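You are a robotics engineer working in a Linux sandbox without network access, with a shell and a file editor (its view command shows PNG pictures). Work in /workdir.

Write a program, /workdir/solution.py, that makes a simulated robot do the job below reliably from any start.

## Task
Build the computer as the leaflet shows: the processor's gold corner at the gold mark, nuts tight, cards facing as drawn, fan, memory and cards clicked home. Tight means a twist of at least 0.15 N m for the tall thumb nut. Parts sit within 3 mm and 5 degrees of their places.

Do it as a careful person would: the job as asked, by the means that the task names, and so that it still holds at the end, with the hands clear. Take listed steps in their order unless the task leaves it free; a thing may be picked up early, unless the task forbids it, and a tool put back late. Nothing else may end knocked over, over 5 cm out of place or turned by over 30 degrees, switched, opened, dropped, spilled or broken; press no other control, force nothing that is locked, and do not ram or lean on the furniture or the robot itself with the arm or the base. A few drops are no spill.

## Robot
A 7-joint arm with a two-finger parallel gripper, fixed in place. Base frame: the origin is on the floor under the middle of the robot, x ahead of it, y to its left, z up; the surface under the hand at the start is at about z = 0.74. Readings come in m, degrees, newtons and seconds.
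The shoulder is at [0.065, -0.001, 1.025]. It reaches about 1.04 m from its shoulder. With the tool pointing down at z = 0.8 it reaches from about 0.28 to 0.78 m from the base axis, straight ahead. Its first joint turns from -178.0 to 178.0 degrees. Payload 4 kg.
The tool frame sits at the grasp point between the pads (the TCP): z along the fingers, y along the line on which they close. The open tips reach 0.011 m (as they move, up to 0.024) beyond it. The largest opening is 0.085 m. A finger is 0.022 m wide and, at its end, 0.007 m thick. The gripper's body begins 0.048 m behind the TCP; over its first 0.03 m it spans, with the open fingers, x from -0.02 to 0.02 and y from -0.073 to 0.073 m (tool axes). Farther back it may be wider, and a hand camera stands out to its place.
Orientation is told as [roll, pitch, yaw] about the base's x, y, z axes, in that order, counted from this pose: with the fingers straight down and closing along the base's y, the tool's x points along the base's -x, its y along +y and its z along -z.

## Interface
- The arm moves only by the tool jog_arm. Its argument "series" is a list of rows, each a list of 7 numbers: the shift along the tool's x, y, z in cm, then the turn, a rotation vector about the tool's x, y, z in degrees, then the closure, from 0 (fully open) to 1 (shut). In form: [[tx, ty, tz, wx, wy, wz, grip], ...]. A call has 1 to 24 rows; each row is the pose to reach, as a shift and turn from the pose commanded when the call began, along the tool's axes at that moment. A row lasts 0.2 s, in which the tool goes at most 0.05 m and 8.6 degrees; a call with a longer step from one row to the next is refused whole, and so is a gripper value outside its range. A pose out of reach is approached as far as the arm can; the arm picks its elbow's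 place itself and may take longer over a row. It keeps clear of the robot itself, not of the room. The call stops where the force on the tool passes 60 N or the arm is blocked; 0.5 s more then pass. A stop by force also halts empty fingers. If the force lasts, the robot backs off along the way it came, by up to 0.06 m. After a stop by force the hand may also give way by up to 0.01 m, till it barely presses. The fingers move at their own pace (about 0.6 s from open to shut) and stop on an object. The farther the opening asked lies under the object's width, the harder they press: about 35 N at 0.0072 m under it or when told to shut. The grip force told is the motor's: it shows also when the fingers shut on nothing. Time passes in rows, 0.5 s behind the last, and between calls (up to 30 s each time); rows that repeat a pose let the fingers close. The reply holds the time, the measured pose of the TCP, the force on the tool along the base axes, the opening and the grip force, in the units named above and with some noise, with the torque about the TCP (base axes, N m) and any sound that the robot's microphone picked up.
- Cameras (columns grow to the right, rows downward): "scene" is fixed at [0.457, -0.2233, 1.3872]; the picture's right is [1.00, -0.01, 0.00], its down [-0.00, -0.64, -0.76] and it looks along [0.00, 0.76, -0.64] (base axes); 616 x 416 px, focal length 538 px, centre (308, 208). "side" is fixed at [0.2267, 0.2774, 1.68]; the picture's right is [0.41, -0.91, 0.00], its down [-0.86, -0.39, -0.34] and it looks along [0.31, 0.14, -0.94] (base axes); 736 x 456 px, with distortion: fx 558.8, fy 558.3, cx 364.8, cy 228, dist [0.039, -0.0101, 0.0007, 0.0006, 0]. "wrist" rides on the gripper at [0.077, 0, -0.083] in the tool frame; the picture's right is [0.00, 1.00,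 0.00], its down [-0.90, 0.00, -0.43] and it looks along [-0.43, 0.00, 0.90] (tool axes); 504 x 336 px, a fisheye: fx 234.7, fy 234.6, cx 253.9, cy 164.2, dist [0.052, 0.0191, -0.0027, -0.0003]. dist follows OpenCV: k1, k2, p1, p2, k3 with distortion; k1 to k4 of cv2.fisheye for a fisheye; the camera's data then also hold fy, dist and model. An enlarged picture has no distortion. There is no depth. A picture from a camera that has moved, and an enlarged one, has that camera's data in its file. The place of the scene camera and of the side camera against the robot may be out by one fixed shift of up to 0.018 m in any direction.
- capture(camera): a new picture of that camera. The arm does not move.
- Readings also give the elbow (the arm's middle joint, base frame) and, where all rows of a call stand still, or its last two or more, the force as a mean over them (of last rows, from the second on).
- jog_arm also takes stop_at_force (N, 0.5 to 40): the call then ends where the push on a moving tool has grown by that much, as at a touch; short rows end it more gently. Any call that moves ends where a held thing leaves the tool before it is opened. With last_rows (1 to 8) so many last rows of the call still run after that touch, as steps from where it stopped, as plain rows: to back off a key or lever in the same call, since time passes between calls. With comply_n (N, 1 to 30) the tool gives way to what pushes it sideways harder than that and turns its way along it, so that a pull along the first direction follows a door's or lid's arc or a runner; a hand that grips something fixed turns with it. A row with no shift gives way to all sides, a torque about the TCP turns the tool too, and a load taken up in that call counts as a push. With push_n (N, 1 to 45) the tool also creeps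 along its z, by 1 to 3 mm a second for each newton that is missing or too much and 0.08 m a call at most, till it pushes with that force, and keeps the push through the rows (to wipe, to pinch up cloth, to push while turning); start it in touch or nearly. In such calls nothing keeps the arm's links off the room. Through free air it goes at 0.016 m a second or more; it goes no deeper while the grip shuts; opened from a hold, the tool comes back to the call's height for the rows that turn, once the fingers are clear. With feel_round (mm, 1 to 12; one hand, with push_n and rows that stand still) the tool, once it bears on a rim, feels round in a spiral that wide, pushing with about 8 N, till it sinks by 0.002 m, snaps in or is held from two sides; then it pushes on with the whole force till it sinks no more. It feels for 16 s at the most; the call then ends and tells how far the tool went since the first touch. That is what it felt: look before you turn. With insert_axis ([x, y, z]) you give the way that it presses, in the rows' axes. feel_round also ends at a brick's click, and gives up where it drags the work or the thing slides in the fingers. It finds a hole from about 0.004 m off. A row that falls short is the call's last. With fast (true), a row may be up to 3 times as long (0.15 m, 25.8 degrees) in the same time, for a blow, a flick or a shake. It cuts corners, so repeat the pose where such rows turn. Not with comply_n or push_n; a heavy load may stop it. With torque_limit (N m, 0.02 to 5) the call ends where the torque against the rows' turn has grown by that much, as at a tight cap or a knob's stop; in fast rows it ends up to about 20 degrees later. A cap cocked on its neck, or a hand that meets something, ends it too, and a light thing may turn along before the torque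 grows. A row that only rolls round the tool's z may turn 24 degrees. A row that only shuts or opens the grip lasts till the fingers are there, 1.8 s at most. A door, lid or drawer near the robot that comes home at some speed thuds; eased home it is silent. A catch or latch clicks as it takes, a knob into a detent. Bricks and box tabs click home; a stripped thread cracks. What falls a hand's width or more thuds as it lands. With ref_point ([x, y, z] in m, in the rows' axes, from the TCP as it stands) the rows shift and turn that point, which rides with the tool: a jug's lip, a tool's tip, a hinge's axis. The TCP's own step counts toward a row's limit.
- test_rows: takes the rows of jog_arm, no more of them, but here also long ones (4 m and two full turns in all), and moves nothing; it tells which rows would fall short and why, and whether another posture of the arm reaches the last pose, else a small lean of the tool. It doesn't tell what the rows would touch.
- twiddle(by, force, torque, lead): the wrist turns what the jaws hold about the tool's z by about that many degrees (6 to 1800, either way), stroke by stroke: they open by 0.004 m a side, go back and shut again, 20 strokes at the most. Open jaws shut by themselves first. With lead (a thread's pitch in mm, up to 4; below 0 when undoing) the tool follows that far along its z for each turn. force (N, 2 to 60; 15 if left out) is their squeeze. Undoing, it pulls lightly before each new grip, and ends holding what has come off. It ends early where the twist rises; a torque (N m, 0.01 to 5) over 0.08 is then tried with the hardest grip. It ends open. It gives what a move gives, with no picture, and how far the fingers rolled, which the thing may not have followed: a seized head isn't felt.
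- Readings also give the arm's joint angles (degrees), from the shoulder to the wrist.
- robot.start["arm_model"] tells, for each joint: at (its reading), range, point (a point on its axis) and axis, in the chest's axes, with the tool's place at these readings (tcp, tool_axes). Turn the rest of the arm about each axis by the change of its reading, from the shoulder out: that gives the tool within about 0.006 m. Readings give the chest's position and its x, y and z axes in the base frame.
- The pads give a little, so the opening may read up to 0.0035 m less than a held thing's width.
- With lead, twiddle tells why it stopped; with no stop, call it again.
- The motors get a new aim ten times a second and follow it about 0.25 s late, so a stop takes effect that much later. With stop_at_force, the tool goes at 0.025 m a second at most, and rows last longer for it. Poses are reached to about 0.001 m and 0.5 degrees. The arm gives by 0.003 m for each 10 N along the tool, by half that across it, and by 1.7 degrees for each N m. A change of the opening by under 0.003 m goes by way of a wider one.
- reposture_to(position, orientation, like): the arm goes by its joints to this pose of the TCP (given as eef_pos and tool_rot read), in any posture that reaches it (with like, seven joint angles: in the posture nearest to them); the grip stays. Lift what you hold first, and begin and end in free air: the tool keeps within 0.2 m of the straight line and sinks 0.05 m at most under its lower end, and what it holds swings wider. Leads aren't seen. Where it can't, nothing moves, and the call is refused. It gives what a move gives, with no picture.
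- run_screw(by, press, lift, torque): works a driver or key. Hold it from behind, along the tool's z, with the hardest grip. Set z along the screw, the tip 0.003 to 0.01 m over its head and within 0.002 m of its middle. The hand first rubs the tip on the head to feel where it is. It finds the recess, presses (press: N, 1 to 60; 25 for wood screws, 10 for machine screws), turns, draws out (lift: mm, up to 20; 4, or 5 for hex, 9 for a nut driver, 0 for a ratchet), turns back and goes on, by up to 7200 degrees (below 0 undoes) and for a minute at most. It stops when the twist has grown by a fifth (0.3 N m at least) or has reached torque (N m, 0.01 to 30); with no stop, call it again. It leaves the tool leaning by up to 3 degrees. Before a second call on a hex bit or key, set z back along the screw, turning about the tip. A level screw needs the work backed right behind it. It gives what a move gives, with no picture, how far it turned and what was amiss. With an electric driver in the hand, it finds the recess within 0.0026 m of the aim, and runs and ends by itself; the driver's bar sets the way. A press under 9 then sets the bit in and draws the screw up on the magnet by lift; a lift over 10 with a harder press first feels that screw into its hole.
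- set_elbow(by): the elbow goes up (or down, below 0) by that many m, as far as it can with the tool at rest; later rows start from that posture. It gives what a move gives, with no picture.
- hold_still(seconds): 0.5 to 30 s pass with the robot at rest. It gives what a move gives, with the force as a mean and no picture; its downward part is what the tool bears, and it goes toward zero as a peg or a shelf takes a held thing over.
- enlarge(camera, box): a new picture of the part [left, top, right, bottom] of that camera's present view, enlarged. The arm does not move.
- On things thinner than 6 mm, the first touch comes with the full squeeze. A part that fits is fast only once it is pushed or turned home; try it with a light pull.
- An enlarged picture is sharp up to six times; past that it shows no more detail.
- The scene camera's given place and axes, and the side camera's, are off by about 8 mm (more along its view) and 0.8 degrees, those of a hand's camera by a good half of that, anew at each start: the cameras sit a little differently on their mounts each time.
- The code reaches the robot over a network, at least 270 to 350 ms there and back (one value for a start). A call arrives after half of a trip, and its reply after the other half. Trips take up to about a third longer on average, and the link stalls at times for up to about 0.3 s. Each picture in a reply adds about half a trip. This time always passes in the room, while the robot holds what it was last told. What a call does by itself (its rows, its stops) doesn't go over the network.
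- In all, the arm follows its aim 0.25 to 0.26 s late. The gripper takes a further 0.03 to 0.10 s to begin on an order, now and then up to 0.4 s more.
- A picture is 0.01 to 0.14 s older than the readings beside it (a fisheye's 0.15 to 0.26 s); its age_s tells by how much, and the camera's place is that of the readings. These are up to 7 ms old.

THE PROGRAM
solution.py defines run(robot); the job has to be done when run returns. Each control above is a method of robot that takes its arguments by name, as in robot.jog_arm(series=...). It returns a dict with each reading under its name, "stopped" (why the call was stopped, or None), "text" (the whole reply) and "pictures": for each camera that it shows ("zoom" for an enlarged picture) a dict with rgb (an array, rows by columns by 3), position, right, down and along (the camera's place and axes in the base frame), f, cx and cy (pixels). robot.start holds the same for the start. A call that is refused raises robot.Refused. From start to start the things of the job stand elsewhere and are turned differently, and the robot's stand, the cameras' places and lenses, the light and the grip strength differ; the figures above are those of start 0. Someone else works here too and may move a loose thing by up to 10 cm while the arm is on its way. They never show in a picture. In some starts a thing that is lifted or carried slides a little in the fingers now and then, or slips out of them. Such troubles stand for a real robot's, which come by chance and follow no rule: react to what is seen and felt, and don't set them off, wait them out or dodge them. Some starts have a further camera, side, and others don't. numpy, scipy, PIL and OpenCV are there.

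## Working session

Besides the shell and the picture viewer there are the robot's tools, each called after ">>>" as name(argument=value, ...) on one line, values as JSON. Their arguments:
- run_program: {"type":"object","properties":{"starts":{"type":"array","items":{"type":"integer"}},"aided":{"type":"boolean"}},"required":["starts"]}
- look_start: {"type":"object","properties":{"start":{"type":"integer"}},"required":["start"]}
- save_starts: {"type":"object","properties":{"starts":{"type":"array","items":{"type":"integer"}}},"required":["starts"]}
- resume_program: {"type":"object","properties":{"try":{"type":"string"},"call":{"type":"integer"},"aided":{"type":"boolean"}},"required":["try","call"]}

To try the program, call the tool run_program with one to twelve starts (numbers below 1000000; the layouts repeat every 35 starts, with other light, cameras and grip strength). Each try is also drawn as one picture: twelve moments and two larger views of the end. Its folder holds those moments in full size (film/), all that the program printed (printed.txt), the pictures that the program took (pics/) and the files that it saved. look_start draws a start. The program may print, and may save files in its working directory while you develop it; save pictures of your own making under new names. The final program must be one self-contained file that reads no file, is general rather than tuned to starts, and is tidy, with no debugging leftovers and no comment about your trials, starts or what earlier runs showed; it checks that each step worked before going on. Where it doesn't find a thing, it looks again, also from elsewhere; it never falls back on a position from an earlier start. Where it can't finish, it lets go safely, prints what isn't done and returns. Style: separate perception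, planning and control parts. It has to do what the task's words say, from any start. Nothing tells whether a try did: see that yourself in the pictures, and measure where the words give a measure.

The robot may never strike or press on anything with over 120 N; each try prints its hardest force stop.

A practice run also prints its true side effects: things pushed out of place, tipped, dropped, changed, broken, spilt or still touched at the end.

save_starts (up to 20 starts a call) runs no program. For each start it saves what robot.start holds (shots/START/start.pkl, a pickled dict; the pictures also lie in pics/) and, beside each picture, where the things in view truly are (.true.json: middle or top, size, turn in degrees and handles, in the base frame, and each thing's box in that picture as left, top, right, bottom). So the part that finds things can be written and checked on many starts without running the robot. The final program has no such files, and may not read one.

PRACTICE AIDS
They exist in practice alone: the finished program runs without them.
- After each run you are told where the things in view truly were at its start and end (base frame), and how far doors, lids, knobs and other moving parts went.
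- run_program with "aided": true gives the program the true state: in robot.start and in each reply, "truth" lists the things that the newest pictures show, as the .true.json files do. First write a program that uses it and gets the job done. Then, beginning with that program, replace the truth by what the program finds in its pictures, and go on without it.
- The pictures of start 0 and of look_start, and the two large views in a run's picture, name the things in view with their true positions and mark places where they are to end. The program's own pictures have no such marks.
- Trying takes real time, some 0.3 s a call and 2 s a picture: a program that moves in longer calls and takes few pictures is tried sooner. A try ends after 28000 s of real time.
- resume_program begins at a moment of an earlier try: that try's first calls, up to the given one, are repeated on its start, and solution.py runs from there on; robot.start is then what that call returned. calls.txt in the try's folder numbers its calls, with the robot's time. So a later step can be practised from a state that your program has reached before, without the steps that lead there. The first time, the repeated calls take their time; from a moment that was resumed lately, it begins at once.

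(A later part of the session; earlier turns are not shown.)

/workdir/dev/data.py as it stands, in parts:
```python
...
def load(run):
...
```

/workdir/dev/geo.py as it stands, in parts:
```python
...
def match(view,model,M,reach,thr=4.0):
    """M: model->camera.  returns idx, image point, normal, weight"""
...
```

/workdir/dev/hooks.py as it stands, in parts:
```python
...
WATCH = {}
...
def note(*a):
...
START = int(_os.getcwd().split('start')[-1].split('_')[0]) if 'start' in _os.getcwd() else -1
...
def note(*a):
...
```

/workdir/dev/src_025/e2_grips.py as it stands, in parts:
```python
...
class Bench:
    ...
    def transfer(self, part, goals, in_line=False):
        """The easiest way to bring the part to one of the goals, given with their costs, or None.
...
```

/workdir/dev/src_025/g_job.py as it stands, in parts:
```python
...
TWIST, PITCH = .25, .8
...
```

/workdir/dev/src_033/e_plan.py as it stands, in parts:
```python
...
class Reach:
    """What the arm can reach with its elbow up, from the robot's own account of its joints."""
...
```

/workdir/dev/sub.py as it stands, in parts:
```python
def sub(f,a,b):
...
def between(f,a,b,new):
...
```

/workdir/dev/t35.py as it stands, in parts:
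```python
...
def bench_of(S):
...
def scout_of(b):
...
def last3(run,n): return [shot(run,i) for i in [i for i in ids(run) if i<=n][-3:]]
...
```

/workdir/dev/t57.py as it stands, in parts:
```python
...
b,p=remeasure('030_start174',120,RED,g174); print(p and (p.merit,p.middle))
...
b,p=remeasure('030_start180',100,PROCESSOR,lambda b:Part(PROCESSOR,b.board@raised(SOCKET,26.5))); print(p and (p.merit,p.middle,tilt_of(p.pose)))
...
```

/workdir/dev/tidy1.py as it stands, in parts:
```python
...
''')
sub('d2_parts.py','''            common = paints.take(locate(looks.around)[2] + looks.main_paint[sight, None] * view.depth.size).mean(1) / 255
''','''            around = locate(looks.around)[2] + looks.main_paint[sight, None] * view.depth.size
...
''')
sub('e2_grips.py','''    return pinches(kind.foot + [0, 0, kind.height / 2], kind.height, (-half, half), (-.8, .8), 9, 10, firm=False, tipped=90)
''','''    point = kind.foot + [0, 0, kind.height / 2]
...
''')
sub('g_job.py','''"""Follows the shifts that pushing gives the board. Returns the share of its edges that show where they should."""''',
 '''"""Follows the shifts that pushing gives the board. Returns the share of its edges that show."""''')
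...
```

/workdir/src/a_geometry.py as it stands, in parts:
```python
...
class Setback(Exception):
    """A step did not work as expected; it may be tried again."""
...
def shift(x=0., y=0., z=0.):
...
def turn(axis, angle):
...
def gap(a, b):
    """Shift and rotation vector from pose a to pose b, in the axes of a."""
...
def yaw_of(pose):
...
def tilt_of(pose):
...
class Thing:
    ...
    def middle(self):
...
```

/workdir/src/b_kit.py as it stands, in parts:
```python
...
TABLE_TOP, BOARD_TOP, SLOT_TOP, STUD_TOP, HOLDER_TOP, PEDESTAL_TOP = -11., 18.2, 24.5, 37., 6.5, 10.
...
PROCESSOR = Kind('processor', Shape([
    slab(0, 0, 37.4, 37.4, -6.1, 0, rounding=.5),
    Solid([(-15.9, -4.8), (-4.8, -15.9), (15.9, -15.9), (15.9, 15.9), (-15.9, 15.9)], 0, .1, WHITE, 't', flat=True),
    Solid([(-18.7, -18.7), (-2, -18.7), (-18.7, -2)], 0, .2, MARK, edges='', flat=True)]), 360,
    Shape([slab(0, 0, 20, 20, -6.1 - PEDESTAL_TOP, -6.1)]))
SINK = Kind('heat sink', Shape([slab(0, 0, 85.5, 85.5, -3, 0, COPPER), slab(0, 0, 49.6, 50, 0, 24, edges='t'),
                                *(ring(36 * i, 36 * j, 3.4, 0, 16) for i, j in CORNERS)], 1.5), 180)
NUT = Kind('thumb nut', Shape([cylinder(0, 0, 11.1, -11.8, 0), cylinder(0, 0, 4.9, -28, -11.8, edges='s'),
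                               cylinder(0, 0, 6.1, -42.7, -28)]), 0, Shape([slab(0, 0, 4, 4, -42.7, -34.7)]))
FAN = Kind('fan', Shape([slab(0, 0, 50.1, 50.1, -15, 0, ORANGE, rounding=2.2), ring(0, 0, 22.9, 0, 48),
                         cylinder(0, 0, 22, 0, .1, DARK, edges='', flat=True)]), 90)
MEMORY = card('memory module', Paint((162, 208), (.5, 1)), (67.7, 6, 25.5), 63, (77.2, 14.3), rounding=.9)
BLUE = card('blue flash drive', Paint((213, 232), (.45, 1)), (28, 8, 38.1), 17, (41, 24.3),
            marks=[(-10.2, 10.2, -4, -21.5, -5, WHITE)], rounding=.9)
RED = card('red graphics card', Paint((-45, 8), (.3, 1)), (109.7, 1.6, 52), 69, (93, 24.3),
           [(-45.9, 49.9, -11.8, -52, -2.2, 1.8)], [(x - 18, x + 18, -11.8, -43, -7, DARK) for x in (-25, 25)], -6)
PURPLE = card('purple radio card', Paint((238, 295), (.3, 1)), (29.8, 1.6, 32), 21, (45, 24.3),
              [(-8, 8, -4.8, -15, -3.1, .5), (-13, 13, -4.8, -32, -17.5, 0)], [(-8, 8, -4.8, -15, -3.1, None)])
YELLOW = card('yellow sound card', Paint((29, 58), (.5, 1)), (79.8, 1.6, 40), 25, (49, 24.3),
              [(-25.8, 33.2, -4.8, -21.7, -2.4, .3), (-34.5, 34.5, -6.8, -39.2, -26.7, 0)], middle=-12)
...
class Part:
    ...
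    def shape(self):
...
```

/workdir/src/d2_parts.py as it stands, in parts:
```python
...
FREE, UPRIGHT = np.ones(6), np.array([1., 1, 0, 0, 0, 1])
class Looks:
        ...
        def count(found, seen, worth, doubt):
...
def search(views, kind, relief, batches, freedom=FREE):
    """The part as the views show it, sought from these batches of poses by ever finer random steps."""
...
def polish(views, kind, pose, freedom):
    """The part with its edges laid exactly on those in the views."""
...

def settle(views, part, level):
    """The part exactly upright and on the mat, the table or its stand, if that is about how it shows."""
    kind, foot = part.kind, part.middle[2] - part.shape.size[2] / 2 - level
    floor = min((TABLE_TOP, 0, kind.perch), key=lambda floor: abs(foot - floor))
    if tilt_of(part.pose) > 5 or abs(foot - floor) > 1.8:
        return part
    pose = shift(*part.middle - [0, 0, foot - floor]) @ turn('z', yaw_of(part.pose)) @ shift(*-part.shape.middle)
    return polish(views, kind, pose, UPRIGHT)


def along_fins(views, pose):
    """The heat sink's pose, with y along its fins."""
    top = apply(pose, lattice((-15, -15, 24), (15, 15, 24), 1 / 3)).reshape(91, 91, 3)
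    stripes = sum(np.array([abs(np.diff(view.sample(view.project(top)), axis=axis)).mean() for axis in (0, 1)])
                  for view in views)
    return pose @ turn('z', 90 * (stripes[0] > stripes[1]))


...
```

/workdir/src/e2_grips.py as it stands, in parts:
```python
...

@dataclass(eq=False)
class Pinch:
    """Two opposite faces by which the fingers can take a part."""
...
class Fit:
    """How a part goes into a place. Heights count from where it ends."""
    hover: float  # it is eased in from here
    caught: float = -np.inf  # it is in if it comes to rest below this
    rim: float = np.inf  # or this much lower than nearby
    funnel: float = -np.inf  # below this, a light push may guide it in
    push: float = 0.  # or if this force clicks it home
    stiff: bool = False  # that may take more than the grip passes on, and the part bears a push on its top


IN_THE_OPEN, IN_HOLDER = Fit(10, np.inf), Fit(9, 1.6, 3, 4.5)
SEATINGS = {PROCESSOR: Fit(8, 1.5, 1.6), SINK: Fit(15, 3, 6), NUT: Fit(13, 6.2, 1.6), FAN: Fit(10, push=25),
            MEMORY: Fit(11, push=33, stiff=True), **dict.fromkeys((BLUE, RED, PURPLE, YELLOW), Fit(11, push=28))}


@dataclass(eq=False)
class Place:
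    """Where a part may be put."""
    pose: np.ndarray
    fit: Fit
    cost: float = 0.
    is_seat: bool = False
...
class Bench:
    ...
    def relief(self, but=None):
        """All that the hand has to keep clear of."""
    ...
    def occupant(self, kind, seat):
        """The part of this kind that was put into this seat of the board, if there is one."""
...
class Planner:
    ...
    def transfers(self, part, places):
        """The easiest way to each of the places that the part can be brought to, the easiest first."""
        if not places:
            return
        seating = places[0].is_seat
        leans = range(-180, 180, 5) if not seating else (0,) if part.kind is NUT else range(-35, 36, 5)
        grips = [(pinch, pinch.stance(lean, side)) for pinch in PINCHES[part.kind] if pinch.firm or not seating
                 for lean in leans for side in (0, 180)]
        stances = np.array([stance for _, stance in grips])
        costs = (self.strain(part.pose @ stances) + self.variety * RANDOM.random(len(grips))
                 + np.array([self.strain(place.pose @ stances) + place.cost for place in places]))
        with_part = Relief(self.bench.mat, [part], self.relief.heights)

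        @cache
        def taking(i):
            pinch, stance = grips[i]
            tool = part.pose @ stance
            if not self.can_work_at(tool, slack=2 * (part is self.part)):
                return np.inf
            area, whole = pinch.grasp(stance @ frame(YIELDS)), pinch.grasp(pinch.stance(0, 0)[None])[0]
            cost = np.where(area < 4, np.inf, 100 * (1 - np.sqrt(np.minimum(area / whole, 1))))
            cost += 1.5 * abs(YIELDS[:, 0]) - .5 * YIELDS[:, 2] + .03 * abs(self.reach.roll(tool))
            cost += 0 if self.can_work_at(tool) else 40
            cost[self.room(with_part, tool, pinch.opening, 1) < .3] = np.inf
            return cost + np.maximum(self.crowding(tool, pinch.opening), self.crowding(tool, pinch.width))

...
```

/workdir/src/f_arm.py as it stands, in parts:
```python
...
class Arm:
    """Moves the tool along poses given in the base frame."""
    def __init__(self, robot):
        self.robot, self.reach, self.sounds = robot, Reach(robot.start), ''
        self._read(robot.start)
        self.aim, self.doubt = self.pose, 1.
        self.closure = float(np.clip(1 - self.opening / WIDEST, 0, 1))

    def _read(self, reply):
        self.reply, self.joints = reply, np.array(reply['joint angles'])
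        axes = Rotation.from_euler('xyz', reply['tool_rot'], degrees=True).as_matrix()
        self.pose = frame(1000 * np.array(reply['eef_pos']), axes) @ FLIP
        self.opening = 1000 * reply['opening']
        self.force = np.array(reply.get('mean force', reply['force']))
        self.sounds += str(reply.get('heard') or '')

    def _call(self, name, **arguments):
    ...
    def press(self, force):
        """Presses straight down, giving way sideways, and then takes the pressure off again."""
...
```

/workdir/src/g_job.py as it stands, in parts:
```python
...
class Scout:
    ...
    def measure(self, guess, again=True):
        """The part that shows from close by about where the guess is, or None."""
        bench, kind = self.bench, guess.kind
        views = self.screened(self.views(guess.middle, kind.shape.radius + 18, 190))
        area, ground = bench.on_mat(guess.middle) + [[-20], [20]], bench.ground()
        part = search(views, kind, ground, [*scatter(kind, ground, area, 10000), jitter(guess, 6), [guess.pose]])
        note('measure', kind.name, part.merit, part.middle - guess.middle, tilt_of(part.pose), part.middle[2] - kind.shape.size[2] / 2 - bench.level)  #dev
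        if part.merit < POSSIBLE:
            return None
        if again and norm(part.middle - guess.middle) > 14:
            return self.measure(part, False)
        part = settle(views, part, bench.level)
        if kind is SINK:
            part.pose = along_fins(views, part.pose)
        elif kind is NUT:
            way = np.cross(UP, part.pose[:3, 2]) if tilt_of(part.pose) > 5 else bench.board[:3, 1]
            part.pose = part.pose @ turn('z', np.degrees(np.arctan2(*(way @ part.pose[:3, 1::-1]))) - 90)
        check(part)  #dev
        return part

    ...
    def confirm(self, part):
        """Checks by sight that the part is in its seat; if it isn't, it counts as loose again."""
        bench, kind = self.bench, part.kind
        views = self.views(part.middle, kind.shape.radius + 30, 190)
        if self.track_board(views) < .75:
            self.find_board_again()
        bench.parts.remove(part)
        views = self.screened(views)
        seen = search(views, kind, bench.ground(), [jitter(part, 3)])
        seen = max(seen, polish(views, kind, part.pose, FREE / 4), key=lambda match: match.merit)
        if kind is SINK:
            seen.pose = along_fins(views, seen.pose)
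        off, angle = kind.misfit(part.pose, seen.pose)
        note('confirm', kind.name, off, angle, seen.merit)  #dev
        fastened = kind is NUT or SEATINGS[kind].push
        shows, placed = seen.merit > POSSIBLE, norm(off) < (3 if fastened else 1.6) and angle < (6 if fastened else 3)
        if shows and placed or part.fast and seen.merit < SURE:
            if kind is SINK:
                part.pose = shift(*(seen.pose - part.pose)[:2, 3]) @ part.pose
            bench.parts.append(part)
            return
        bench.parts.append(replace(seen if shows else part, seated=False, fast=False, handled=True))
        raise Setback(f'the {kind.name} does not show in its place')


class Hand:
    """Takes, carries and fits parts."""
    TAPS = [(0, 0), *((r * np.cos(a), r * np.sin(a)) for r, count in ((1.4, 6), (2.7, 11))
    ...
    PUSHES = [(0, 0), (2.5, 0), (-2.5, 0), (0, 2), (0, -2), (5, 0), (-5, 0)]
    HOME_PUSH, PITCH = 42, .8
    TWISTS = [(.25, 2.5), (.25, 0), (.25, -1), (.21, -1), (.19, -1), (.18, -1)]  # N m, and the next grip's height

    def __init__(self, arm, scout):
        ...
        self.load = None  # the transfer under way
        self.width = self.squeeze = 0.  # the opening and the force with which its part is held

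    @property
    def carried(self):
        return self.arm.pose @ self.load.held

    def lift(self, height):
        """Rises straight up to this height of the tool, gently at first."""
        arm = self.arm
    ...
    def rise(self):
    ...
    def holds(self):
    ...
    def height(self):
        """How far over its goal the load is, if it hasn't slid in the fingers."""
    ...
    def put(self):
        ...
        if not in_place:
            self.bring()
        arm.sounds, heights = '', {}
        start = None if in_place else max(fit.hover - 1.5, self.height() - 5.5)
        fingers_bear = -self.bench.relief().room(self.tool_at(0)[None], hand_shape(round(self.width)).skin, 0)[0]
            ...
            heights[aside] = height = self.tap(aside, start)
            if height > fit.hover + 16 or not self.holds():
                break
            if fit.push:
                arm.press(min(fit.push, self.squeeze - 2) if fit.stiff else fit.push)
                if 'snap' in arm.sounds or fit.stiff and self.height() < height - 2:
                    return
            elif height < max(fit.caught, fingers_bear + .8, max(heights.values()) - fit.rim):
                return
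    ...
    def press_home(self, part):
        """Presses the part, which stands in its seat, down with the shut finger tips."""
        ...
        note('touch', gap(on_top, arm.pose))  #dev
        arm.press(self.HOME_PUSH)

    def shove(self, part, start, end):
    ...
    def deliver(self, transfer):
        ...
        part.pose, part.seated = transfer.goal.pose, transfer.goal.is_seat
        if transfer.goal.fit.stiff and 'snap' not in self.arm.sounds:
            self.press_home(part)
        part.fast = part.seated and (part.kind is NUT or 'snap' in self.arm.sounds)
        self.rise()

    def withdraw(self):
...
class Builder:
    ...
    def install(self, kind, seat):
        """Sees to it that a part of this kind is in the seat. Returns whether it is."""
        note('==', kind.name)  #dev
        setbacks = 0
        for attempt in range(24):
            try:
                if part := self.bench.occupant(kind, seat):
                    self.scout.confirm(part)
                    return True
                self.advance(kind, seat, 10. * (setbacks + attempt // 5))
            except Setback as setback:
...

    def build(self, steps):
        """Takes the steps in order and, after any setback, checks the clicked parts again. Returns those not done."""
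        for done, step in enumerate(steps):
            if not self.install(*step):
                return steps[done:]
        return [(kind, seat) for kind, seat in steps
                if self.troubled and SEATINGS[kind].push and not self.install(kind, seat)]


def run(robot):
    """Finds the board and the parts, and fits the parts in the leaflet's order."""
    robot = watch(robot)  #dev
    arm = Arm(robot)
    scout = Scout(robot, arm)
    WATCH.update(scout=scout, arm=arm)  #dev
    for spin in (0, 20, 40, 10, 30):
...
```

```bash
cd /workdir; cat > dev/fans.py <<'EOF'
import glob,re
for f in sorted(glob.glob('/workdir/runs/0[23]*_start*/log.txt')):
    run=f.split('/')[-2]
    if int(run[:3])<25: continue
    on=False; ev=[]
    for l in open(f):
        t=l.split('] ',1)[-1].strip()
        if t.startswith('=='): on='fan' in t; continue
        if not on: continue
        if t.startswith('tap'):
            m=re.findall(r'\[(.*?)\]',t); g=m[1].split(); ev.append(f"T({m[0]}|{g[0]},{g[1]})h={g[2]}")
        elif t.startswith('heard'): ev.append(t[6:].upper())
        elif t.startswith('pressed'): ev.append('P'+t.split()[-1][:-1])
        elif t.startswith('touch'): ev.append(t[:24])
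        elif t.startswith('SETBACK'): ev.append('!'+t[8:40])
    if ev: print(run[:3],run[9:],' '.join(ev)[:330])
EOF
python dev/fans.py
```

```text
026 3 SNAP T(0 0|0.4,-0.)h=0.4 P22.3
027 4 T(0 0|-0.1,-0.2)h=-4.3 P16.5 T(2.5 0. |2.6,-0.2)h=-5.3 P15.5 T(-2.5  0. |-2.5,-0.2)h=-5.2 P16.1 T(0 2|0.2,1.6)h=-4.8 P15.8 T( 0 -2|0.2,-2.2)h=-5.2 P15.8 T(5 0|5.6,-0.2)h=-5.7 P14.9 T(-5  0|-5.1,-0.)h=-5.1 P !the fan does not go into its pla T(0 0|0.5,0.5)h=-4.6 T(0 0|-0.,-0.9)h=-4.5 P16.4 T(2.5 0. |2.5,0.)h=-5.3 P15.6 T(-2.5  0.
028 140 T(0 0|-0.1,0.1)h=2.4 SNAP P21.7
028 143 SNAP T(0 0|-0.1,0.2)h=0.4 P21.9
028 145 T(0 0|-0.4,-0.7)h=2.3 SNAP P21.7
028 147 T(0 0|-0.3,0.1)h=1.2 SNAP P21.8
028 151 SNAP T(0 0|-0.2,0.3)h=0.2 P21.7 POP
028 156 T(0 0|0.2,-0.1)h=1.5 SNAP P21.9
028 163 T(0 0|0.2,-0.1)h=5.2 SNAP P21.6
028 164 SNAP T(0 0|0.,0.4)h=0.1 P21.8
028 166 SNAP T(0 0|0.2,0.8)h=0.2 P22.3
028 167 T(0 0|0.1,-0.6)h=1.5 SNAP P21.5
028 169 T(0 0|0.1,-0.1)h=1.4 SNAP P22.5
028 173 T(0 0|-0.,-0.6)h=-5.9 P17.4 T(2.5 0. |1.3,1.2)h=-5.2 P17.1 T(-2.5  0. |-2.8,0.)h=-5.7 P T(0 2|0.8,1.7)h=-4.7 P16.7 T( 0 -2|-0.,-1.8)h=-4. P16.8 T(5 0|4.9,-0.1)h=-4.7 P16.8 T(-5  0|-5.,0.3)h=-4.5 P16.9 !the fan does not go into its pla T(0 0|0.4,1.8)h=-0.4 T(0 0|-0.1,-0.1)h=-5.4 P16.9 T(2.5 0. |2.6,-0.1)h=-6.3 P17.1 T(-2.5  0. |-
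030 143 SNAP T(0 0|-0.4,0.2)h=0.4 P5.6
030 180 !practice drop T(0 0|-0.9,-0.2)h=3.5
031 182 T(0 0|-0.,-0.3)h=1.5 SNAP P21.8
031 183 T(0 0|-0.1,0.4)h=2.1 SNAP P21.9
031 184 !the fan has moved SNAP T(0 0|-1.,-0.5)h=0.3 P
031 185 !the fan has moved SNAP T(0 0|0.1,0.8)h=0.2 P22.3 POP
031 186 !the part slipped out of the fing T(0 0|-0.2,0.2)h=18.5 P T(2.5 0. |3.2,-0.3)h=1.5 P22.1 T(-2.5  0. |-2.2,0.8)h=14.6 P19.9 T(0 2|0.4,1.9)h=7.8 P20.6 T( 0 -2|0.9,-2.8)h=-0.7 P22.4 T(5 0|4.,-0.6)h=-1.1 P T(-5  0|-4.8,0.2)h=7.7 P20.4 !the fan does not go into its pla T(0 0|0.2,-0.4)h=-1.5 T(0 0|0.1,-0.2)h=3.4 P21.9 T(2.5 0. |1.6,-0
031 187 T(0 0|-0.1,-0.5)h=1.4 SNAP P22.3
031 188 T(0 0|-0.3,0.3)h=1.3 SNAP P22.2
031 189 T(0 0|-0.1,0.9)h=1.2 SNAP P22.3
031 190 SNAP T(0 0|0.1,-0.3)h=0.1 P21.7
031 191 T(0 0|0.,-0.1)h=1.3 SNAP P22.2
031 192 T(0 0|-0.2,-1.9)h=3.6 P21.9 T(2.5 0. |2.2,-0.)h=3.5 P22.2 T(-2.5  0. |-2.8,0.3)h=3.5 P21.9 T(0 2|0.2,1.2)h=0. P22.4 T( 0 -2|-0.8,-2.4)h=0.9 P22.3 T(5 0|4.2,0.)h=2.8 P21.8 T(-5  0|-5.1,0.6)h=1. P21.9 !the fan does not go into its pla T(0 0|0.4,-0.5)h=-3.7 T(0 0|0.,0.6)h=2. SNAP P
031 193 SNAP T(0 0|0.2,-0.4)h=0.2 P22.7
034 194 T(0 0|-0.7,-0.2)h=1.6 SNAP P22.4 POP
034 195 T(0 0|0.6,0.1)h=1.8 SNAP P21.9
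034 196 T(0 0|0.3,-0.5)h=1.3 SNAP P22.1
034 197 SNAP T(0 0|0.1,-0.6)h=0.2 P
034 198 SNAP T(0 0|-0.4,-0.3)h=0.1 P21.8
034 199 T(0 0|-0.4,-0.8)h=1.4 SNAP P21.8
034 200 SNAP T(0 0|-0.2,-0.2)h=0.5 P22.5
034 201 SNAP T(0 0|-0.1,-0.)h=0.6 P22.1
034 202 SNAP T(0 0|0.4,-0.2)h=0.5 P21.2
034 203 T(0 0|0.5,-0.3)h=2.2 SNAP P POP
034 204 SNAP T(0 0|0.7,0.2)h=0.1 P22.5 POP
034 205 SNAP T(0 0|0.2,0.4)h=0.3 P22.2
```

```bash
cd /workdir; for r in 019_start4 023_start108 023_start113 023_start129 025_start0; do awk '/==/{s=$0} /heard pop/{print FILENAME, s, $0}' runs/$r/log.txt; done; cp -r src dev/src_034; cd dev; cat > fix2.py <<'EOF'
from sub import *
# clicks are counted
sub('f_arm.py',"""        self.robot, self.reach, self.sounds = robot, Reach(robot.start), ''
""","""        self.robot, self.reach = robot, Reach(robot.start)
        self.clicks = 0  # how many catches were heard to take, less those heard to let go
""")
sub('f_arm.py',"""        self.sounds += str(reply.get('heard') or '')
""","""        heard = str(reply.get('heard'))
        self.clicks += heard.count('snap') - heard.count('pop')
""")
between('e2_grips.py',"    push: float = 0.  # or if","@dataclass(eq=False)\nclass Place",'''    push: float = 0.  # or if this force clicks it home
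    thumb: float = 0.  # once it is let go, the finger tips may click it home with this force

    @property
    def clicks(self):
        return bool(self.push or self.thumb)


# Memory may take more force than the grip passes on; the fan's clips are pried open by a grip that pushes.
IN_THE_OPEN, IN_HOLDER = Fit(10, np.inf), Fit(9, 1.6, 3, 4.5)
SEATINGS = {PROCESSOR: Fit(8, 1.5, 1.6), SINK: Fit(15, 3, 6), NUT: Fit(13, 6.2, 1.6), FAN: Fit(10, 2.8, 1.5, thumb=20),
            MEMORY: Fit(11, push=33, thumb=42), **dict.fromkeys((BLUE, RED, PURPLE, YELLOW), Fit(11, push=28))}


''')
sub('e2_grips.py',"""            cost = np.where(area < 4, np.inf, 100 * (1 - np.sqrt(np.minimum(area / whole, 1))))
""","""            cost = np.where(area < least_area, np.inf, 100 * (1 - np.sqrt(np.minimum(area / whole, 1))))
""")
sub('e2_grips.py',"""        seating = places[0].is_seat
""","""        seating, least_area = places[0].is_seat, 40 if places[0].fit.push else 4
""")
sub('g_job.py',"        fastened = kind is NUT or SEATINGS[kind].push\n","        fastened = kind is NUT or SEATINGS[kind].clicks\n")
sub('g_job.py',"    HOME_PUSH, PITCH = 42, .8\n","    PITCH = .8\n")
sub('g_job.py','''        self.width = self.squeeze = 0.  # the opening and the force with which its part is held
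''','''        self.width = self.squeeze = 0.  # the opening and the force with which its part is held
        self.earlier_clicks = 0

    @property
    def clicked(self):
        """Whether the part last put was heard to click, and not to come undone again."""
        return self.arm.clicks > self.earlier_clicks
''')
sub('g_job.py',"        arm.sounds, heights = '', {}\n","        self.earlier_clicks, heights = arm.clicks, {}\n")
sub('g_job.py','''            if height > fit.hover + 16 or not self.holds():
                break
            if fit.push:
                arm.press(min(fit.push, self.squeeze - 2) if fit.stiff else fit.push)
                if 'snap' in arm.sounds or fit.stiff and self.height() < height - 2:
                    return
''','''            if self.clicked:
                return
            if height > fit.hover + 16 or fit.push and height < -3 or not self.holds():
                break
            if fit.push:
                arm.press(min(fit.push, self.squeeze - 2) if fit.thumb else fit.push)
                if self.clicked or fit.thumb and self.height() < height - 2:
                    return
''')
sub('g_job.py',"        arm.press(self.HOME_PUSH)\n","        arm.press(SEATINGS[part.kind].thumb)\n")
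sub('g_job.py','''        if transfer.goal.fit.stiff and 'snap' not in self.arm.sounds:
            self.press_home(part)
        part.fast = part.seated and (part.kind is NUT or 'snap' in self.arm.sounds)
        self.rise()
''','''        if transfer.goal.fit.thumb and not self.clicked:
            self.press_home(part)
        self.rise()
        part.fast = part.seated and (part.kind is NUT or self.clicked)
''')
sub('g_job.py','''        setbacks = 0
        for attempt in range(24):
            try:
                if part := self.bench.occupant(kind, seat):
                    self.scout.confirm(part)
                    return True
''','''        setbacks = silent = 0
        for attempt in range(24):
            try:
                if part := self.bench.occupant(kind, seat):
                    self.scout.confirm(part)
                    if part.fast or not SEATINGS[kind].clicks or silent == 3:
                        return True
                    part.seated, silent = False, silent + 1
                    raise Setback('no click was heard')
''')
between('g_job.py','    def build(self, steps):','def run(robot)','''    def build(self, steps):
        """Takes the steps in order and, after any trouble, checks the clicked parts again. Returns those not done."""
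        for done, step in enumerate(steps):
            if not self.install(*step):
                return steps[done:]
        clicking = [(kind, seat) for kind, seat in steps if SEATINGS[kind].clicks]
        if self.hand.arm.clicks < len(clicking):
            self.troubled = True
            for fan in (part for part in self.bench.parts if part.kind is FAN):
                fan.fast = False  # its clips let go at a touch, and that doesn't show
        left = [step for step in clicking if self.troubled and not self.install(*step)]
        return left + [step for step in clicking if step not in left and not self.bench.occupant(*step).fast]


''')
# measuring
between('d2_parts.py','def settle(views, part, level):','def along_fins','''def settle(views, part, relief):
    """The part exactly upright and on the mat, the table or its stand, if it shows about so, or better so."""
    kind, foot = part.kind, part.middle[2] - part.shape.size[2] / 2 - relief.mat[2, 3]
    floor = min((TABLE_TOP, 0, kind.perch), key=lambda floor: abs(foot - floor))
    if tilt_of(part.pose) > 15 or abs(foot - floor) > 3.5:
        return part
    pose = shift(*part.middle - [0, 0, foot - floor]) @ turn('z', yaw_of(part.pose)) @ shift(*-part.shape.middle)
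    if tilt_of(part.pose) < 5 and abs(foot - floor) < 1.8:
        return polish(views, kind, pose, UPRIGHT)
    return max(part, search(views, kind, relief, [[pose]], UPRIGHT), key=lambda match: match.merit)


''')
sub('g_job.py','part = settle(views, part, bench.level)','part = settle(views, part, ground)')
EOF
python fix2.py; grep -n "sounds\|stiff" ../src/*.py; cat t51.py | head -30; cat t57.py | head -30
```

```text
runs/019_start4/log.txt [314 1314s] == fan [336 1361s]   heard pop
runs/023_start108/log.txt [265 1284s] == fan [290 1338s]   heard pop
runs/023_start113/log.txt [228 1050s] == fan [253 1107s]   heard pop
runs/023_start129/log.txt [495 1461s] == fan [520 1515s]   heard pop
runs/025_start0/log.txt [40 77s] == memory module [210 401s]   heard pop
../src/c_fit.py:133:    stiffness, change = np.diag(1 / (freedom + 1e-6) ** 2), np.zeros(len(freedom))
../src/c_fit.py:158:            step = -np.linalg.solve(slopes.T @ (slopes * weight[:, None]) + stiffness,
../src/c_fit.py:159:                                    slopes.T @ (weight * miss) + stiffness @ change)
from t35 import *
from multiprocessing import Pool
def one(run):
    L=open(f'/workdir/runs/{run}/log.txt').read(); n1=int(re.search(r'\[(\d+) \d+s\] survey',L)[1])
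    I=[n for n in ids(run) if n<=n1][-15:]; vs=[shot(run,n) for n in I]; b=bench_of(vs[0].S); sc=scout_of(b); T={}
    for v in vs:
        for t in v.S['truth'] or (): T[(t['name'],tuple(np.round(t['centre'],2)))]=t
        v.S=v.rgb=None
    out=[]
    def note(*a):
        _,name,xy,m,tilt=a; C=[(norm(b.on_mat(1000*np.array(t['centre']))-xy),t['tilt']) for t in T.values() if name in t['name']]; d,tt=min(C) if C else (99,0)
        out.append(f"{name[:3]} {m:.2f}"+(f"!! d{d:.0f} t{tilt:.0f}/{tt}" if d>5 or abs(tt-tilt)>8 else ''))
    g_job.note=note; sc.tile_views=lambda t:vs; sc.measure=lambda g:None
    sc.survey([k for k,_ in leaflet_steps(np.eye(4))]); return run[-3:]+' '+' '.join(out)
if __name__=='__main__':
    with Pool(2,maxtasksperchild=1) as P:
        for r in P.imap(one,[os.path.basename(r) for r in sorted(glob.glob('/workdir/runs/'+sys.argv[1]))]): print(r,flush=True)
from t34 import *
from t35 import *
def remeasure(run,n,kind,guess):
    vs=last3(run,n); b=bench_of(vs[0].S); b.parts=[p for p in b.parts if not(p.kind is kind and norm(p.middle-guess(b).middle)<10)] ; g=guess(b); s=scout_of(b); s.views=lambda *a:vs
    return b,s.measure(g,False)
g_job.check=lambda p:None
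def g174(b):
    st=[s for s in b.stands if s.kind is RED][0]; pl=Planner(None,b,Part(RED,st.pose))
    return Part(RED,pl.in_holders((-54.85,0,-26),turn('y',-90),52)[1].pose)
b,p=remeasure('030_start174',120,RED,g174); print(p and (p.merit,p.middle))
if p: b.parts.append(p); print(route(b,p,reach_for('030_start174')))
b,p=remeasure('030_start180',100,PROCESSOR,lambda b:Part(PROCESSOR,b.board@raised(SOCKET,26.5))); print(p and (p.merit,p.middle,tilt_of(p.pose)))
for n in (189,215,240,265,315,354):
    T=[t for t in shot('030_start181',n-1 if n-1 in ids('030_start181') else n).S['truth'] if 'blue' in t['name']][0]
    b,p=remeasure('030_start181',n,BLUE,lambda b:Part(BLUE,shift(*1000*np.array(T['centre']))@shift(*-BLUE.shape.middle)))
    b.parts.append(p); print(n,p.merit,route(b,p,reach_for('030_start181')))
```

```bash
cd /workdir/dev; cat > fix3.py <<'EOF'
from sub import *
between('g_job.py','        left = [step for step in clicking if self.troubled','def run(robot)','''        for step in clicking * self.troubled:
            self.install(*step)
        return [step for step in clicking if not ((part := self.bench.occupant(*step)) and part.fast)]


''')
EOF
python fix3.py; cat > t62.py <<'EOF'
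from t35 import *
g_job.check=lambda p:None; g_job.note=lambda *a:None
vs=last3('034_start201',523); b=bench_of(vs[0].S); s=scout_of(b); s.views=lambda *a:vs
g=[x for x in b.stands if x.kind is BLUE][0]
for i in range(8):
    t=time.time(); p=s.measure(g); print(round(p.merit,2),gap(g.pose,p.pose),round(time.time()-t,1))
EOF
(python t62.py; python t42.py | grep -c NONE) & python t57.py 2>&1 | grep -v "^measure" | cut -c1-260; wait
cd ..; cat > exp/click.py <<'EOF'

LIMIT = 1500
def choose(steps): return [steps[i] for i in (0, 1, 6, 11)]
_press = Arm.press
def press(self, force):
    hand = WATCH['hand']
    if hand.load and hand.load.part.kind is RED and not WATCH.get('weak'):
        WATCH['weak'] = True; force = 13 + START % 3 * 2; note('WEAK PUSH', force)
    _press(self, force)
Arm.press = press
EOF
python build.py dev exp/click.py
```

```text
0.74 [ 0.2 -0.1 -1.5  0.  -0.   0.9] 1.7
0.74 [ 0.2 -0.1 -1.5  0.  -0.   0.9] 1.0
0.74 [ 0.2 -0.1 -1.5  0.  -0.   0.9] 1.0
0.74 [ 0.2 -0.1 -1.5  0.  -0.   0.9] 1.0
0.74 [ 0.2 -0.1 -1.5  0.  -0.   0.9] 1.0
0.74 [ 0.2 -0.1 -1.5  0.  -0.   0.9] 0.8
0.74 [ 0.2 -0.1 -1.5  0.  -0.   0.9] 0.8
0.74 [ 0.2 -0.1 -1.5  0.  -0.   0.9] 1.0
0
(0.733015419099472, array([632.7, 214.2, 805.9]))
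red  t90 | p1 17>25 a59 216,-23 t90 | p0 35>55 a132 184,-23 t0 | p0 0>0 a472 seat 3.4s
(0.8768829410364773, array([436.9, 499.5, 774.6]), np.float64(0.38323670130595977))
189 0.6216280896330119 blue t180 | p1 15>75 a14 -264,-87 t90 | p1 35>55 a27 145,65 t0 | p0 0>0 a442 seat 11.0s
215 0.6684712979940259 blue t180 | p1 5>5 a208 -205,-145 t180 | p1 30>60 a17 -234,-87 t90 | p1 40>50 a23 145,65 t0 | p0 0>0 a442 seat 26.6s
240 0.6476986484360392 blue t90 NONE 26.5s
265 0.7445217695223787 blue t90 NONE 27.4s
315 0.7344033187874158 blue t90 | p0 0>0 a204 -201,-166 t90 | p0 0>0 a459 -201,-166 t90 | p0 0>0 a459 -201,-166 t90 | p0 0>0 a459 -201,-166 t90 | p0 0>0 a459 -201,-166 t90 22.2s
354 0.6989270760338767 blue t90 | p0 1>1 a165 -201,-166 t90 | p0 1>1 a459 -201,-166 t90 | p0 1>1 a459 -201,-166 t90 | p0 1>1 a459 -201,-166 t90 | p0 1>1 a459 -201,-166 t90 18.3s
1952 lines
```

>>> run_program(starts=[194,203,204,196,192])

```text
start 194: the program ran to its end; ended at 458 s after 195 calls; force stops 0; side effects: none; picture: runs/037_start194/film.png
truly, at the start (base frame, m): main board middle [0.416, 0.391, 0.769], turned -46.0 degrees; processor middle [0.256, 0.34, 0.764], turned -42.0 degrees; heat sink middle [0.124, 0.546, 0.762], turned -150.0 degrees; tall thumb nut middle [0.22, 0.528, 0.772], turned -46.0 degrees; tall thumb nut middle [0.313, 0.483, 0.772], turned -12.0 degrees; tall thumb nut middle [0.262, 0.603, 0.772], turned 103.0 degrees; tall thumb nut middle [0.307, 0.577, 0.772], turned 63.0 degrees; orange fan middle [0.317, 0.273, 0.758], turned -41.0 degrees; memory module middle [0.564, 0.332, 0.767], turned -46.0 degrees; memory module middle [0.59, 0.305, 0.767], turned -46.0 degrees; memory module middle [0.616, 0.279, 0.767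], turned -46.0 degrees; memory module middle [0.641, 0.252, 0.767], turned -46.0 degrees; red graphics card middle [0.532, 0.23, 0.78], turned -46.0 degrees; blue flash drive middle [0.462, 0.128, 0.773], turned -46.0 degrees; yellow sound card middle [0.484, 0.195, 0.774], turned -46.0 degrees; purple radio card middle [0.401, 0.188, 0.77], turned -46.0 degrees
truly, at the end (base frame, m): main board middle [0.416, 0.391, 0.769], turned -46.0 degrees; processor middle [0.439, 0.413, 0.774], turned -46.0 degrees; heat sink middle [0.44, 0.413, 0.793], turned 134.0 degrees; tall thumb nut middle [0.22, 0.528, 0.772], turned -46.0 degrees; tall thumb nut middle [0.313, 0.483, 0.772], turned -12.0 degrees; tall thumb nut middle [0.262, 0.603, 0.772], turned 103.0 degrees; tall thumb nut middle [0.307, 0.577, 0.772], turned 63.0 degrees; orange fan middle [0.44, 0.413, 0.812], turned -46.0 degrees; memory module middle [0.564, 0.332, 0.767], turned -46.0 degrees; memory module middle [0.59, 0.305, 0.767], turned -46.0 degrees; memory module middle [0.616, 0.279, 0.767], turned -46.0 degrees; memory module middle [0.641, 0.252, 0.767], turned -46.0 degrees; red graphics card middle [0.361, 0.385, 0.798], turned -46.0 degrees; blue flash drive middle [0.462, 0.128, 0.773], turned -46.0 degrees; yellow sound card middle [0.484, 0.195, 0.774], turned -46.0 degrees; purple radio card middle [0.401, 0.188, 0.77], turned -46.0 degrees
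Setback while looking round: the arm stopped on its way (stopped in row 3: the arm was blocked (arm near the robot's body)).
time 457.5 calls 195 cpu 86
The computer is built.

start 203: the program ran to its end; ended at 432 s after 188 calls; force stops 0; side effects: none; picture: runs/037_start203/film.png
truly, at the start (base frame, m): main board middle [0.413, 0.407, 0.769], turned -45.0 degrees; processor middle [0.254, 0.354, 0.764], turned -41.0 degrees; heat sink middle [0.196, 0.639, 0.761], turned -137.0 degrees; tall thumb nut middle [0.282, 0.596, 0.772], turned -155.0 degrees; tall thumb nut middle [0.258, 0.499, 0.772], turned -45.0 degrees; tall thumb nut middle [0.328, 0.634, 0.772], turned -118.0 degrees; tall thumb nut middle [0.386, 0.587, 0.772], turned -151.0 degrees; orange fan middle [0.316, 0.288, 0.758], turned -40.0 degrees; memory module middle [0.562, 0.35, 0.767], turned -45.0 degrees; memory module middle [0.588, 0.324, 0.767], turned -45.0 degrees; memory module middle [0.614, 0.298, 0.767], turned -45.0 degrees; memory module middle [0.641, 0.272, 0.767], turned -45.0 degrees; red graphics card middle [0.532, 0.248, 0.78], turned -45.0 degrees; blue flash drive middle [0.463, 0.145, 0.773], turned -45.0 degrees; yellow sound card middle [0.484, 0.212, 0.774], turned -45.0 degrees; purple radio card middle [0.402, 0.204, 0.77], turned -45.0 degrees
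truly, at the end (base frame, m): main board middle [0.413, 0.407, 0.769], turned -45.0 degrees; processor middle [0.436, 0.43, 0.774], turned -45.0 degrees; heat sink middle [0.436, 0.43, 0.793], turned 135.0 degrees; tall thumb nut middle [0.282, 0.596, 0.772], turned -155.0 degrees; tall thumb nut middle [0.258, 0.499, 0.772], turned -45.0 degrees; tall thumb nut middle [0.328, 0.634, 0.772], turned -118.0 degrees; tall thumb nut middle [0.386, 0.587, 0.772], turned -151.0 degrees; orange fan middle [0.436, 0.43, 0.812], turned -45.0 degrees; memory module middle [0.562, 0.35, 0.767], turned -45.0 degrees; memory module middle [0.588, 0.324, 0.767], turned -45.0 degrees; memory module middle [0.614, 0.298, 0.767], turned -45.0 degrees; memory module middle [0.64, 0.272, 0.767], turned -45.0 degrees; red graphics card middle [0.359, 0.4, 0.798], turned -45.0 degrees; blue flash drive middle [0.463, 0.145, 0.773], turned -45.0 degrees; yellow sound card middle [0.484, 0.212, 0.774], turned -45.0 degrees; purple radio card middle [0.402, 0.204, 0.77], turned -45.0 degrees
time 431.7 calls 188 cpu 73
The computer is built.

start 204: the program ran to its end; ended at 426 s after 177 calls; force stops 0; side effects: none; picture: runs/037_start204/film.png
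truly, at the start (base frame, m): main board middle [0.449, 0.301, 0.769], turned -45.0 degrees; processor middle [0.29, 0.248, 0.764], turned -41.0 degrees; heat sink middle [0.212, 0.347, 0.766], turned -48.0 degrees; tall thumb nut middle [0.185, 0.513, 0.761], turned 127.0 degrees; tall thumb nut middle [0.312, 0.427, 0.772], turned 49.0 degrees; tall thumb nut middle [0.33, 0.564, 0.772], turned -31.0 degrees; tall thumb nut middle [0.383, 0.485, 0.772], turned 172.0 degrees; orange fan middle [0.351, 0.182, 0.758], turned -40.0 degrees; memory module middle [0.597, 0.244, 0.767], turned -45.0 degrees; memory module middle [0.624, 0.218, 0.767], turned -45.0 degrees; memory module middle [0.65, 0.192, 0.767], turned -45.0 degrees; memory module middle [0.676, 0.166, 0.767], turned -45.0 degrees; red graphics card middle [0.567, 0.142, 0.78], turned -45.0 degrees; blue flash drive middle [0.498, 0.039, 0.773], turned -45.0 degrees; yellow sound card middle [0.519, 0.106, 0.774], turned -45.0 degrees; purple radio card middle [0.437, 0.098, 0.77], turned -45.0 degrees
truly, at the end (base frame, m): main board middle [0.449, 0.301, 0.769], turned -45.0 degrees; processor middle [0.472, 0.323, 0.774], turned -45.0 degrees; heat sink middle [0.472, 0.323, 0.793], turned -45.0 degrees; tall thumb nut middle [0.185, 0.513, 0.761], turned 127.0 degrees; tall thumb nut middle [0.312, 0.427, 0.772], turned 49.0 degrees; tall thumb nut middle [0.33, 0.564, 0.772], turned -31.0 degrees; tall thumb nut middle [0.383, 0.485, 0.772], turned 172.0 degrees; orange fan middle [0.472, 0.323, 0.812], turned -45.0 degrees; memory module middle [0.597, 0.244, 0.767], turned -45.0 degrees; memory module middle [0.624, 0.218, 0.767], turned -45.0 degrees; memory module middle [0.65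, 0.192, 0.767], turned -45.0 degrees; memory module middle [0.676, 0.166, 0.767], turned -45.0 degrees; red graphics card middle [0.394, 0.294, 0.798], turned -45.0 degrees; blue flash drive middle [0.498, 0.039, 0.773], turned -45.0 degrees; yellow sound card middle [0.519, 0.106, 0.774], turned -45.0 degrees; purple radio card middle [0.437, 0.098, 0.77], turned -45.0 degrees
time 425.1 calls 177 cpu 78
The computer is built.

start 196: the program ran to its end; ended at 466 s after 202 calls; force stops 0; side effects: none; picture: runs/037_start196/film.png
truly, at the start (base frame, m): main board middle [0.518, 0.359, 0.769], turned -47.0 degrees; processor middle [0.357, 0.311, 0.764], turned -43.0 degrees; heat sink middle [0.282, 0.413, 0.766], turned -50.0 degrees; tall thumb nut middle [0.324, 0.5, 0.772], turned -47.0 degrees; tall thumb nut middle [0.365, 0.456, 0.772], turned -47.0 degrees; tall thumb nut middle [0.375, 0.576, 0.772], turned 95.0 degrees; tall thumb nut middle [0.474, 0.516, 0.772], turned -81.0 degrees; orange fan middle [0.416, 0.243, 0.758], turned -42.0 degrees; memory module middle [0.664, 0.297, 0.767], turned -47.0 degrees; memory module middle [0.689, 0.27, 0.767], turned -47.0 degrees; memory module middle [0.715, 0.243, 0.767], turned -47.0 degrees; memory module middle [0.74, 0.216, 0.767], turned -47.0 degrees; red graphics card middle [0.631, 0.196, 0.78], turned -47.0 degrees; blue flash drive middle [0.558, 0.095, 0.773], turned -47.0 degrees; yellow sound card middle [0.581, 0.162, 0.774], turned -47.0 degrees; purple radio card middle [0.499, 0.156, 0.77], turned -47.0 degrees
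truly, at the end (base frame, m): main board middle [0.518, 0.359, 0.769], turned -47.0 degrees; processor middle [0.541, 0.38, 0.774], turned -47.0 degrees; heat sink middle [0.54, 0.381, 0.793], turned -47.0 degrees; tall thumb nut middle [0.324, 0.5, 0.772], turned -47.0 degrees; tall thumb nut middle [0.365, 0.456, 0.772], turned -47.0 degrees; tall thumb nut middle [0.375, 0.576, 0.772], turned 95.0 degrees; tall thumb nut middle [0.474, 0.516, 0.772], turned -81.0 degrees; orange fan middle [0.54, 0.381, 0.812], turned -47.0 degrees; memory module middle [0.664, 0.297, 0.767], turned -47.0 degrees; memory module middle [0.689, 0.27, 0.767], turned -47.0 degrees; memory module middle [0.715, 0.243, 0.767], turned -47.0 degrees; memory module middle [0.74, 0.216, 0.767], turned -47.0 degrees; red graphics card middle [0.463, 0.354, 0.799], turned -47.0 degrees; blue flash drive middle [0.558, 0.095, 0.773], turned -47.0 degrees; yellow sound card middle [0.581, 0.162, 0.774], turned -47.0 degrees; purple radio card middle [0.499, 0.156, 0.77], turned -47.0 degrees
time 465.3 calls 202 cpu 73
The computer is built.

start 192: the program ran to its end; ended at 406 s after 172 calls; force stops 0; side effects: none; picture: runs/037_start192/film.png
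truly, at the start (base frame, m): main board middle [0.451, 0.365, 0.769], turned -46.0 degrees; processor middle [0.291, 0.313, 0.764], turned -42.0 degrees; heat sink middle [0.215, 0.413, 0.766], turned -49.0 degrees; tall thumb nut middle [0.269, 0.531, 0.772], turned 108.0 degrees; tall thumb nut middle [0.297, 0.458, 0.772], turned -46.0 degrees; tall thumb nut middle [0.323, 0.573, 0.772], turned 163.0 degrees; tall thumb nut middle [0.372, 0.487, 0.772], turned 88.0 degrees; orange fan middle [0.352, 0.247, 0.758], turned -41.0 degrees; memory module middle [0.599, 0.306, 0.767], turned -46.0 degrees; memory module middle [0.625, 0.28, 0.767], turned -46.0 degrees; memory module middle [0.651, 0.254, 0.767], turned -46.0 degrees; memory module middle [0.677, 0.227, 0.767], turned -46.0 degrees; red graphics card middle [0.568, 0.205, 0.78], turned -46.0 degrees; blue flash drive middle [0.498, 0.103, 0.773], turned -46.0 degrees; yellow sound card middle [0.519, 0.169, 0.774], turned -46.0 degrees; purple radio card middle [0.437, 0.162, 0.77], turned -46.0 degrees
truly, at the end (base frame, m): main board middle [0.451, 0.365, 0.769], turned -46.0 degrees; processor middle [0.475, 0.387, 0.774], turned -46.0 degrees; heat sink middle [0.473, 0.388, 0.793], turned -46.0 degrees; tall thumb nut middle [0.269, 0.531, 0.772], turned 108.0 degrees; tall thumb nut middle [0.297, 0.458, 0.772], turned -46.0 degrees; tall thumb nut middle [0.323, 0.573, 0.772], turned 163.0 degrees; tall thumb nut middle [0.372, 0.487, 0.772], turned 88.0 degrees; orange fan middle [0.473, 0.388, 0.812], turned -46.0 degrees; memory module middle [0.599, 0.307, 0.767], turned -46.0 degrees; memory module middle [0.625, 0.28, 0.767], turned -46.0 degrees; memory module middle [0.651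, 0.254, 0.767], turned -46.0 degrees; memory module middle [0.677, 0.227, 0.767], turned -46.0 degrees; red graphics card middle [0.396, 0.358, 0.798], turned -46.0 degrees; blue flash drive middle [0.498, 0.103, 0.773], turned -46.0 degrees; yellow sound card middle [0.519, 0.169, 0.774], turned -46.0 degrees; purple radio card middle [0.437, 0.162, 0.77], turned -46.0 degrees
time 405.6 calls 172 cpu 89
The computer is built.
```

```bash
cd /workdir; for r in $(ls -d runs/037*); do echo "== $r"; awk '/== fan/{p=1} p' $r/log.txt | grep -E "==|tap|heard|pressed|touch|confirm|SETB|WEAK|plan" | cut -c1-120; done
```

```text
== runs/037_start192
[107 262s] == fan
[113 275s] plan 1 lean 0.00 0.00 to [-0.3 31.4] 0.00 area 156.00
[125 306s]   heard snap
[125 306s] tap [0 0] [ 0.2 -0.6  0.5  0.  -0.1 -0.1] [ 1.  -2.  -2.2]
[134 324s] confirm fan [ 0.4 -0.4 -0.2] 0.79 0.69
[134 324s] == red graphics card
[140 338s] plan 0 lean 0.00 0.00 to [-34.  -37.8] 0.00 area 472.50
[153 371s] tap [0 0] [-0.5 -0.3  4.8 -0.  -0.3 -0.3] [-0.5 -0.9 -0.8]
[153 371s] WEAK PUSH 13
[154 376s]   heard snap
[154 376s] pressed [-1.4 -1.5 10.8]
[172 406s] confirm red graphics card [ 0.2 -0.1 -0.1] 0.23 0.88
== runs/037_start194
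[135 321s] == fan
[141 334s] plan 0 lean 0.00 0.00 to [-0.1 31.9] 0.00 area 156.00
[153 365s]   heard snap
[153 365s] tap [0 0] [ 0.3 -0.3  0.6 -0.2  0.1 -0.2] [ 0.8 -0.5 -1.7]
[162 384s] confirm fan [ 0.4 -0.3  0. ] 0.47 0.72
[162 384s] == red graphics card
[168 397s] plan 0 lean 0.00 0.00 to [-34.1 -38.1] 0.00 area 472.50
[181 431s] tap [0 0] [-0.5  0.3  4.7 -0.2  0.2  0. ] [ 0.4  1.6 -0.3]
[181 431s] WEAK PUSH 17
[182 435s]   heard snap
[182 435s] pressed [-1.6 -0.8 14.2]
[195 458s] confirm red graphics card [-0.1 -0.1 -0. ] 0.17 0.87
== runs/037_start196
[122 289s] == fan
[128 302s] plan 1 lean 0.00 0.00 to [-1.1 31.5] 0.00 area 156.00
[140 332s] tap [0 0] [ 0.2 -0.6  1.5 -0.  -0.3 -0.2] [0.2 0.6 0.6]
[146 345s]   heard snap
[146 345s] touch [-0.5 -0.3 -0.1 -0.1  0.   0.2]
[147 350s] pressed [-1.8 -1.4 18.4]
[159 372s] confirm fan [-0.2  0.5 -1.4] 2.35 0.76
[159 372s] == red graphics card
[165 385s] plan 0 lean 0.00 0.00 to [-34.1 -37.8] 0.00 area 472.50
[178 418s] tap [0 0] [-0.  -0.5  5.8 -0.1  0.1 -0.2] [-2.1 -1.6 -1.4]
[178 418s] WEAK PUSH 15
[179 422s] pressed [-2.8 -0.5 12.6]
[187 437s] tap [2.5 0. ] [ 1.7  0.2  4.4  0.1  0.2 -0.1] [-1.  -0.5  0. ]
[188 442s]   heard snap
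[188 442s] pressed [-3.  -0.1 23.7]
[202 465s] confirm red graphics card [ 0.4  0.2 -0.2] 0.53 0.88
== runs/037_start203
[118 279s] == fan
[124 291s] plan 0 lean 0.00 0.00 to [-0.9 32.8] 0.00 area 156.00
[136 321s] tap [0 0] [ 0.4  0.1  1.4  0.   0.3 -0.2] [-0.3 -1.2  0.3]
[142 334s]   heard snap
[142 334s] touch [ 0.8  0.4 -0.2 -0.1 -0.2  0. ]
[143 339s] pressed [-1.3 -1.9 18.3]
[155 361s] confirm fan [-0.7  0.2 -0.3] 0.11 0.74
[155 361s] == red graphics card
[161 373s] plan 0 lean 0.00 0.00 to [-34.2 -38.2] 0.00 area 472.50
[174 406s] tap [0 0] [ 0.2 -0.3  4.7  0.4  0.2 -0. ] [0.2 0.2 0. ]
[174 406s] WEAK PUSH 17
[175 410s]   heard snap
[175 410s] pressed [-1.8 -1.7 14.3]
[188 432s] confirm red graphics card [ 0.4 -0.  -0.1] 0.22 0.84
== runs/037_start204
[101 251s] == fan
[107 264s] plan 0 lean 0.00 0.00 to [ 0.4 32.2] 0.00 area 156.00
[119 295s] tap [0 0] [ 0.2 -0.3  1.4 -0.1  0.1 -0.2] [-0.2  0.3  0.4]
[125 310s]   heard snap
[125 310s] touch [ 0.2  0.7 -0.1  0.  -0.   0.2]
[126 314s] pressed [-1.7 -1.1 18.6]
[138 337s] confirm fan [-0.7 -0.3 -0.3] 0.56 0.72
[138 337s] == red graphics card
[144 350s] plan 0 lean 0.00 0.00 to [-33.9 -38. ] 0.00 area 472.50
[156 382s] tap [0 0] [ 0.1 -0.4  4.7 -0.2 -0.1  0.3] [-0.6  0.5 -0.5]
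[156 382s] WEAK PUSH 13
[157 386s] pressed [-1.6 -1.7 11. ]
[163 398s] tap [2.5 0. ] [ 2.3 -0.5  4.7 -0.2  0.  -0.2] [-0.1 -0.1 -1. ]
[164 402s]   heard snap
[164 402s] pressed [-1.9 -0.7 20.4]
[177 425s] confirm red graphics card [ 0.1  0.  -0.2] 0.13 0.88
```

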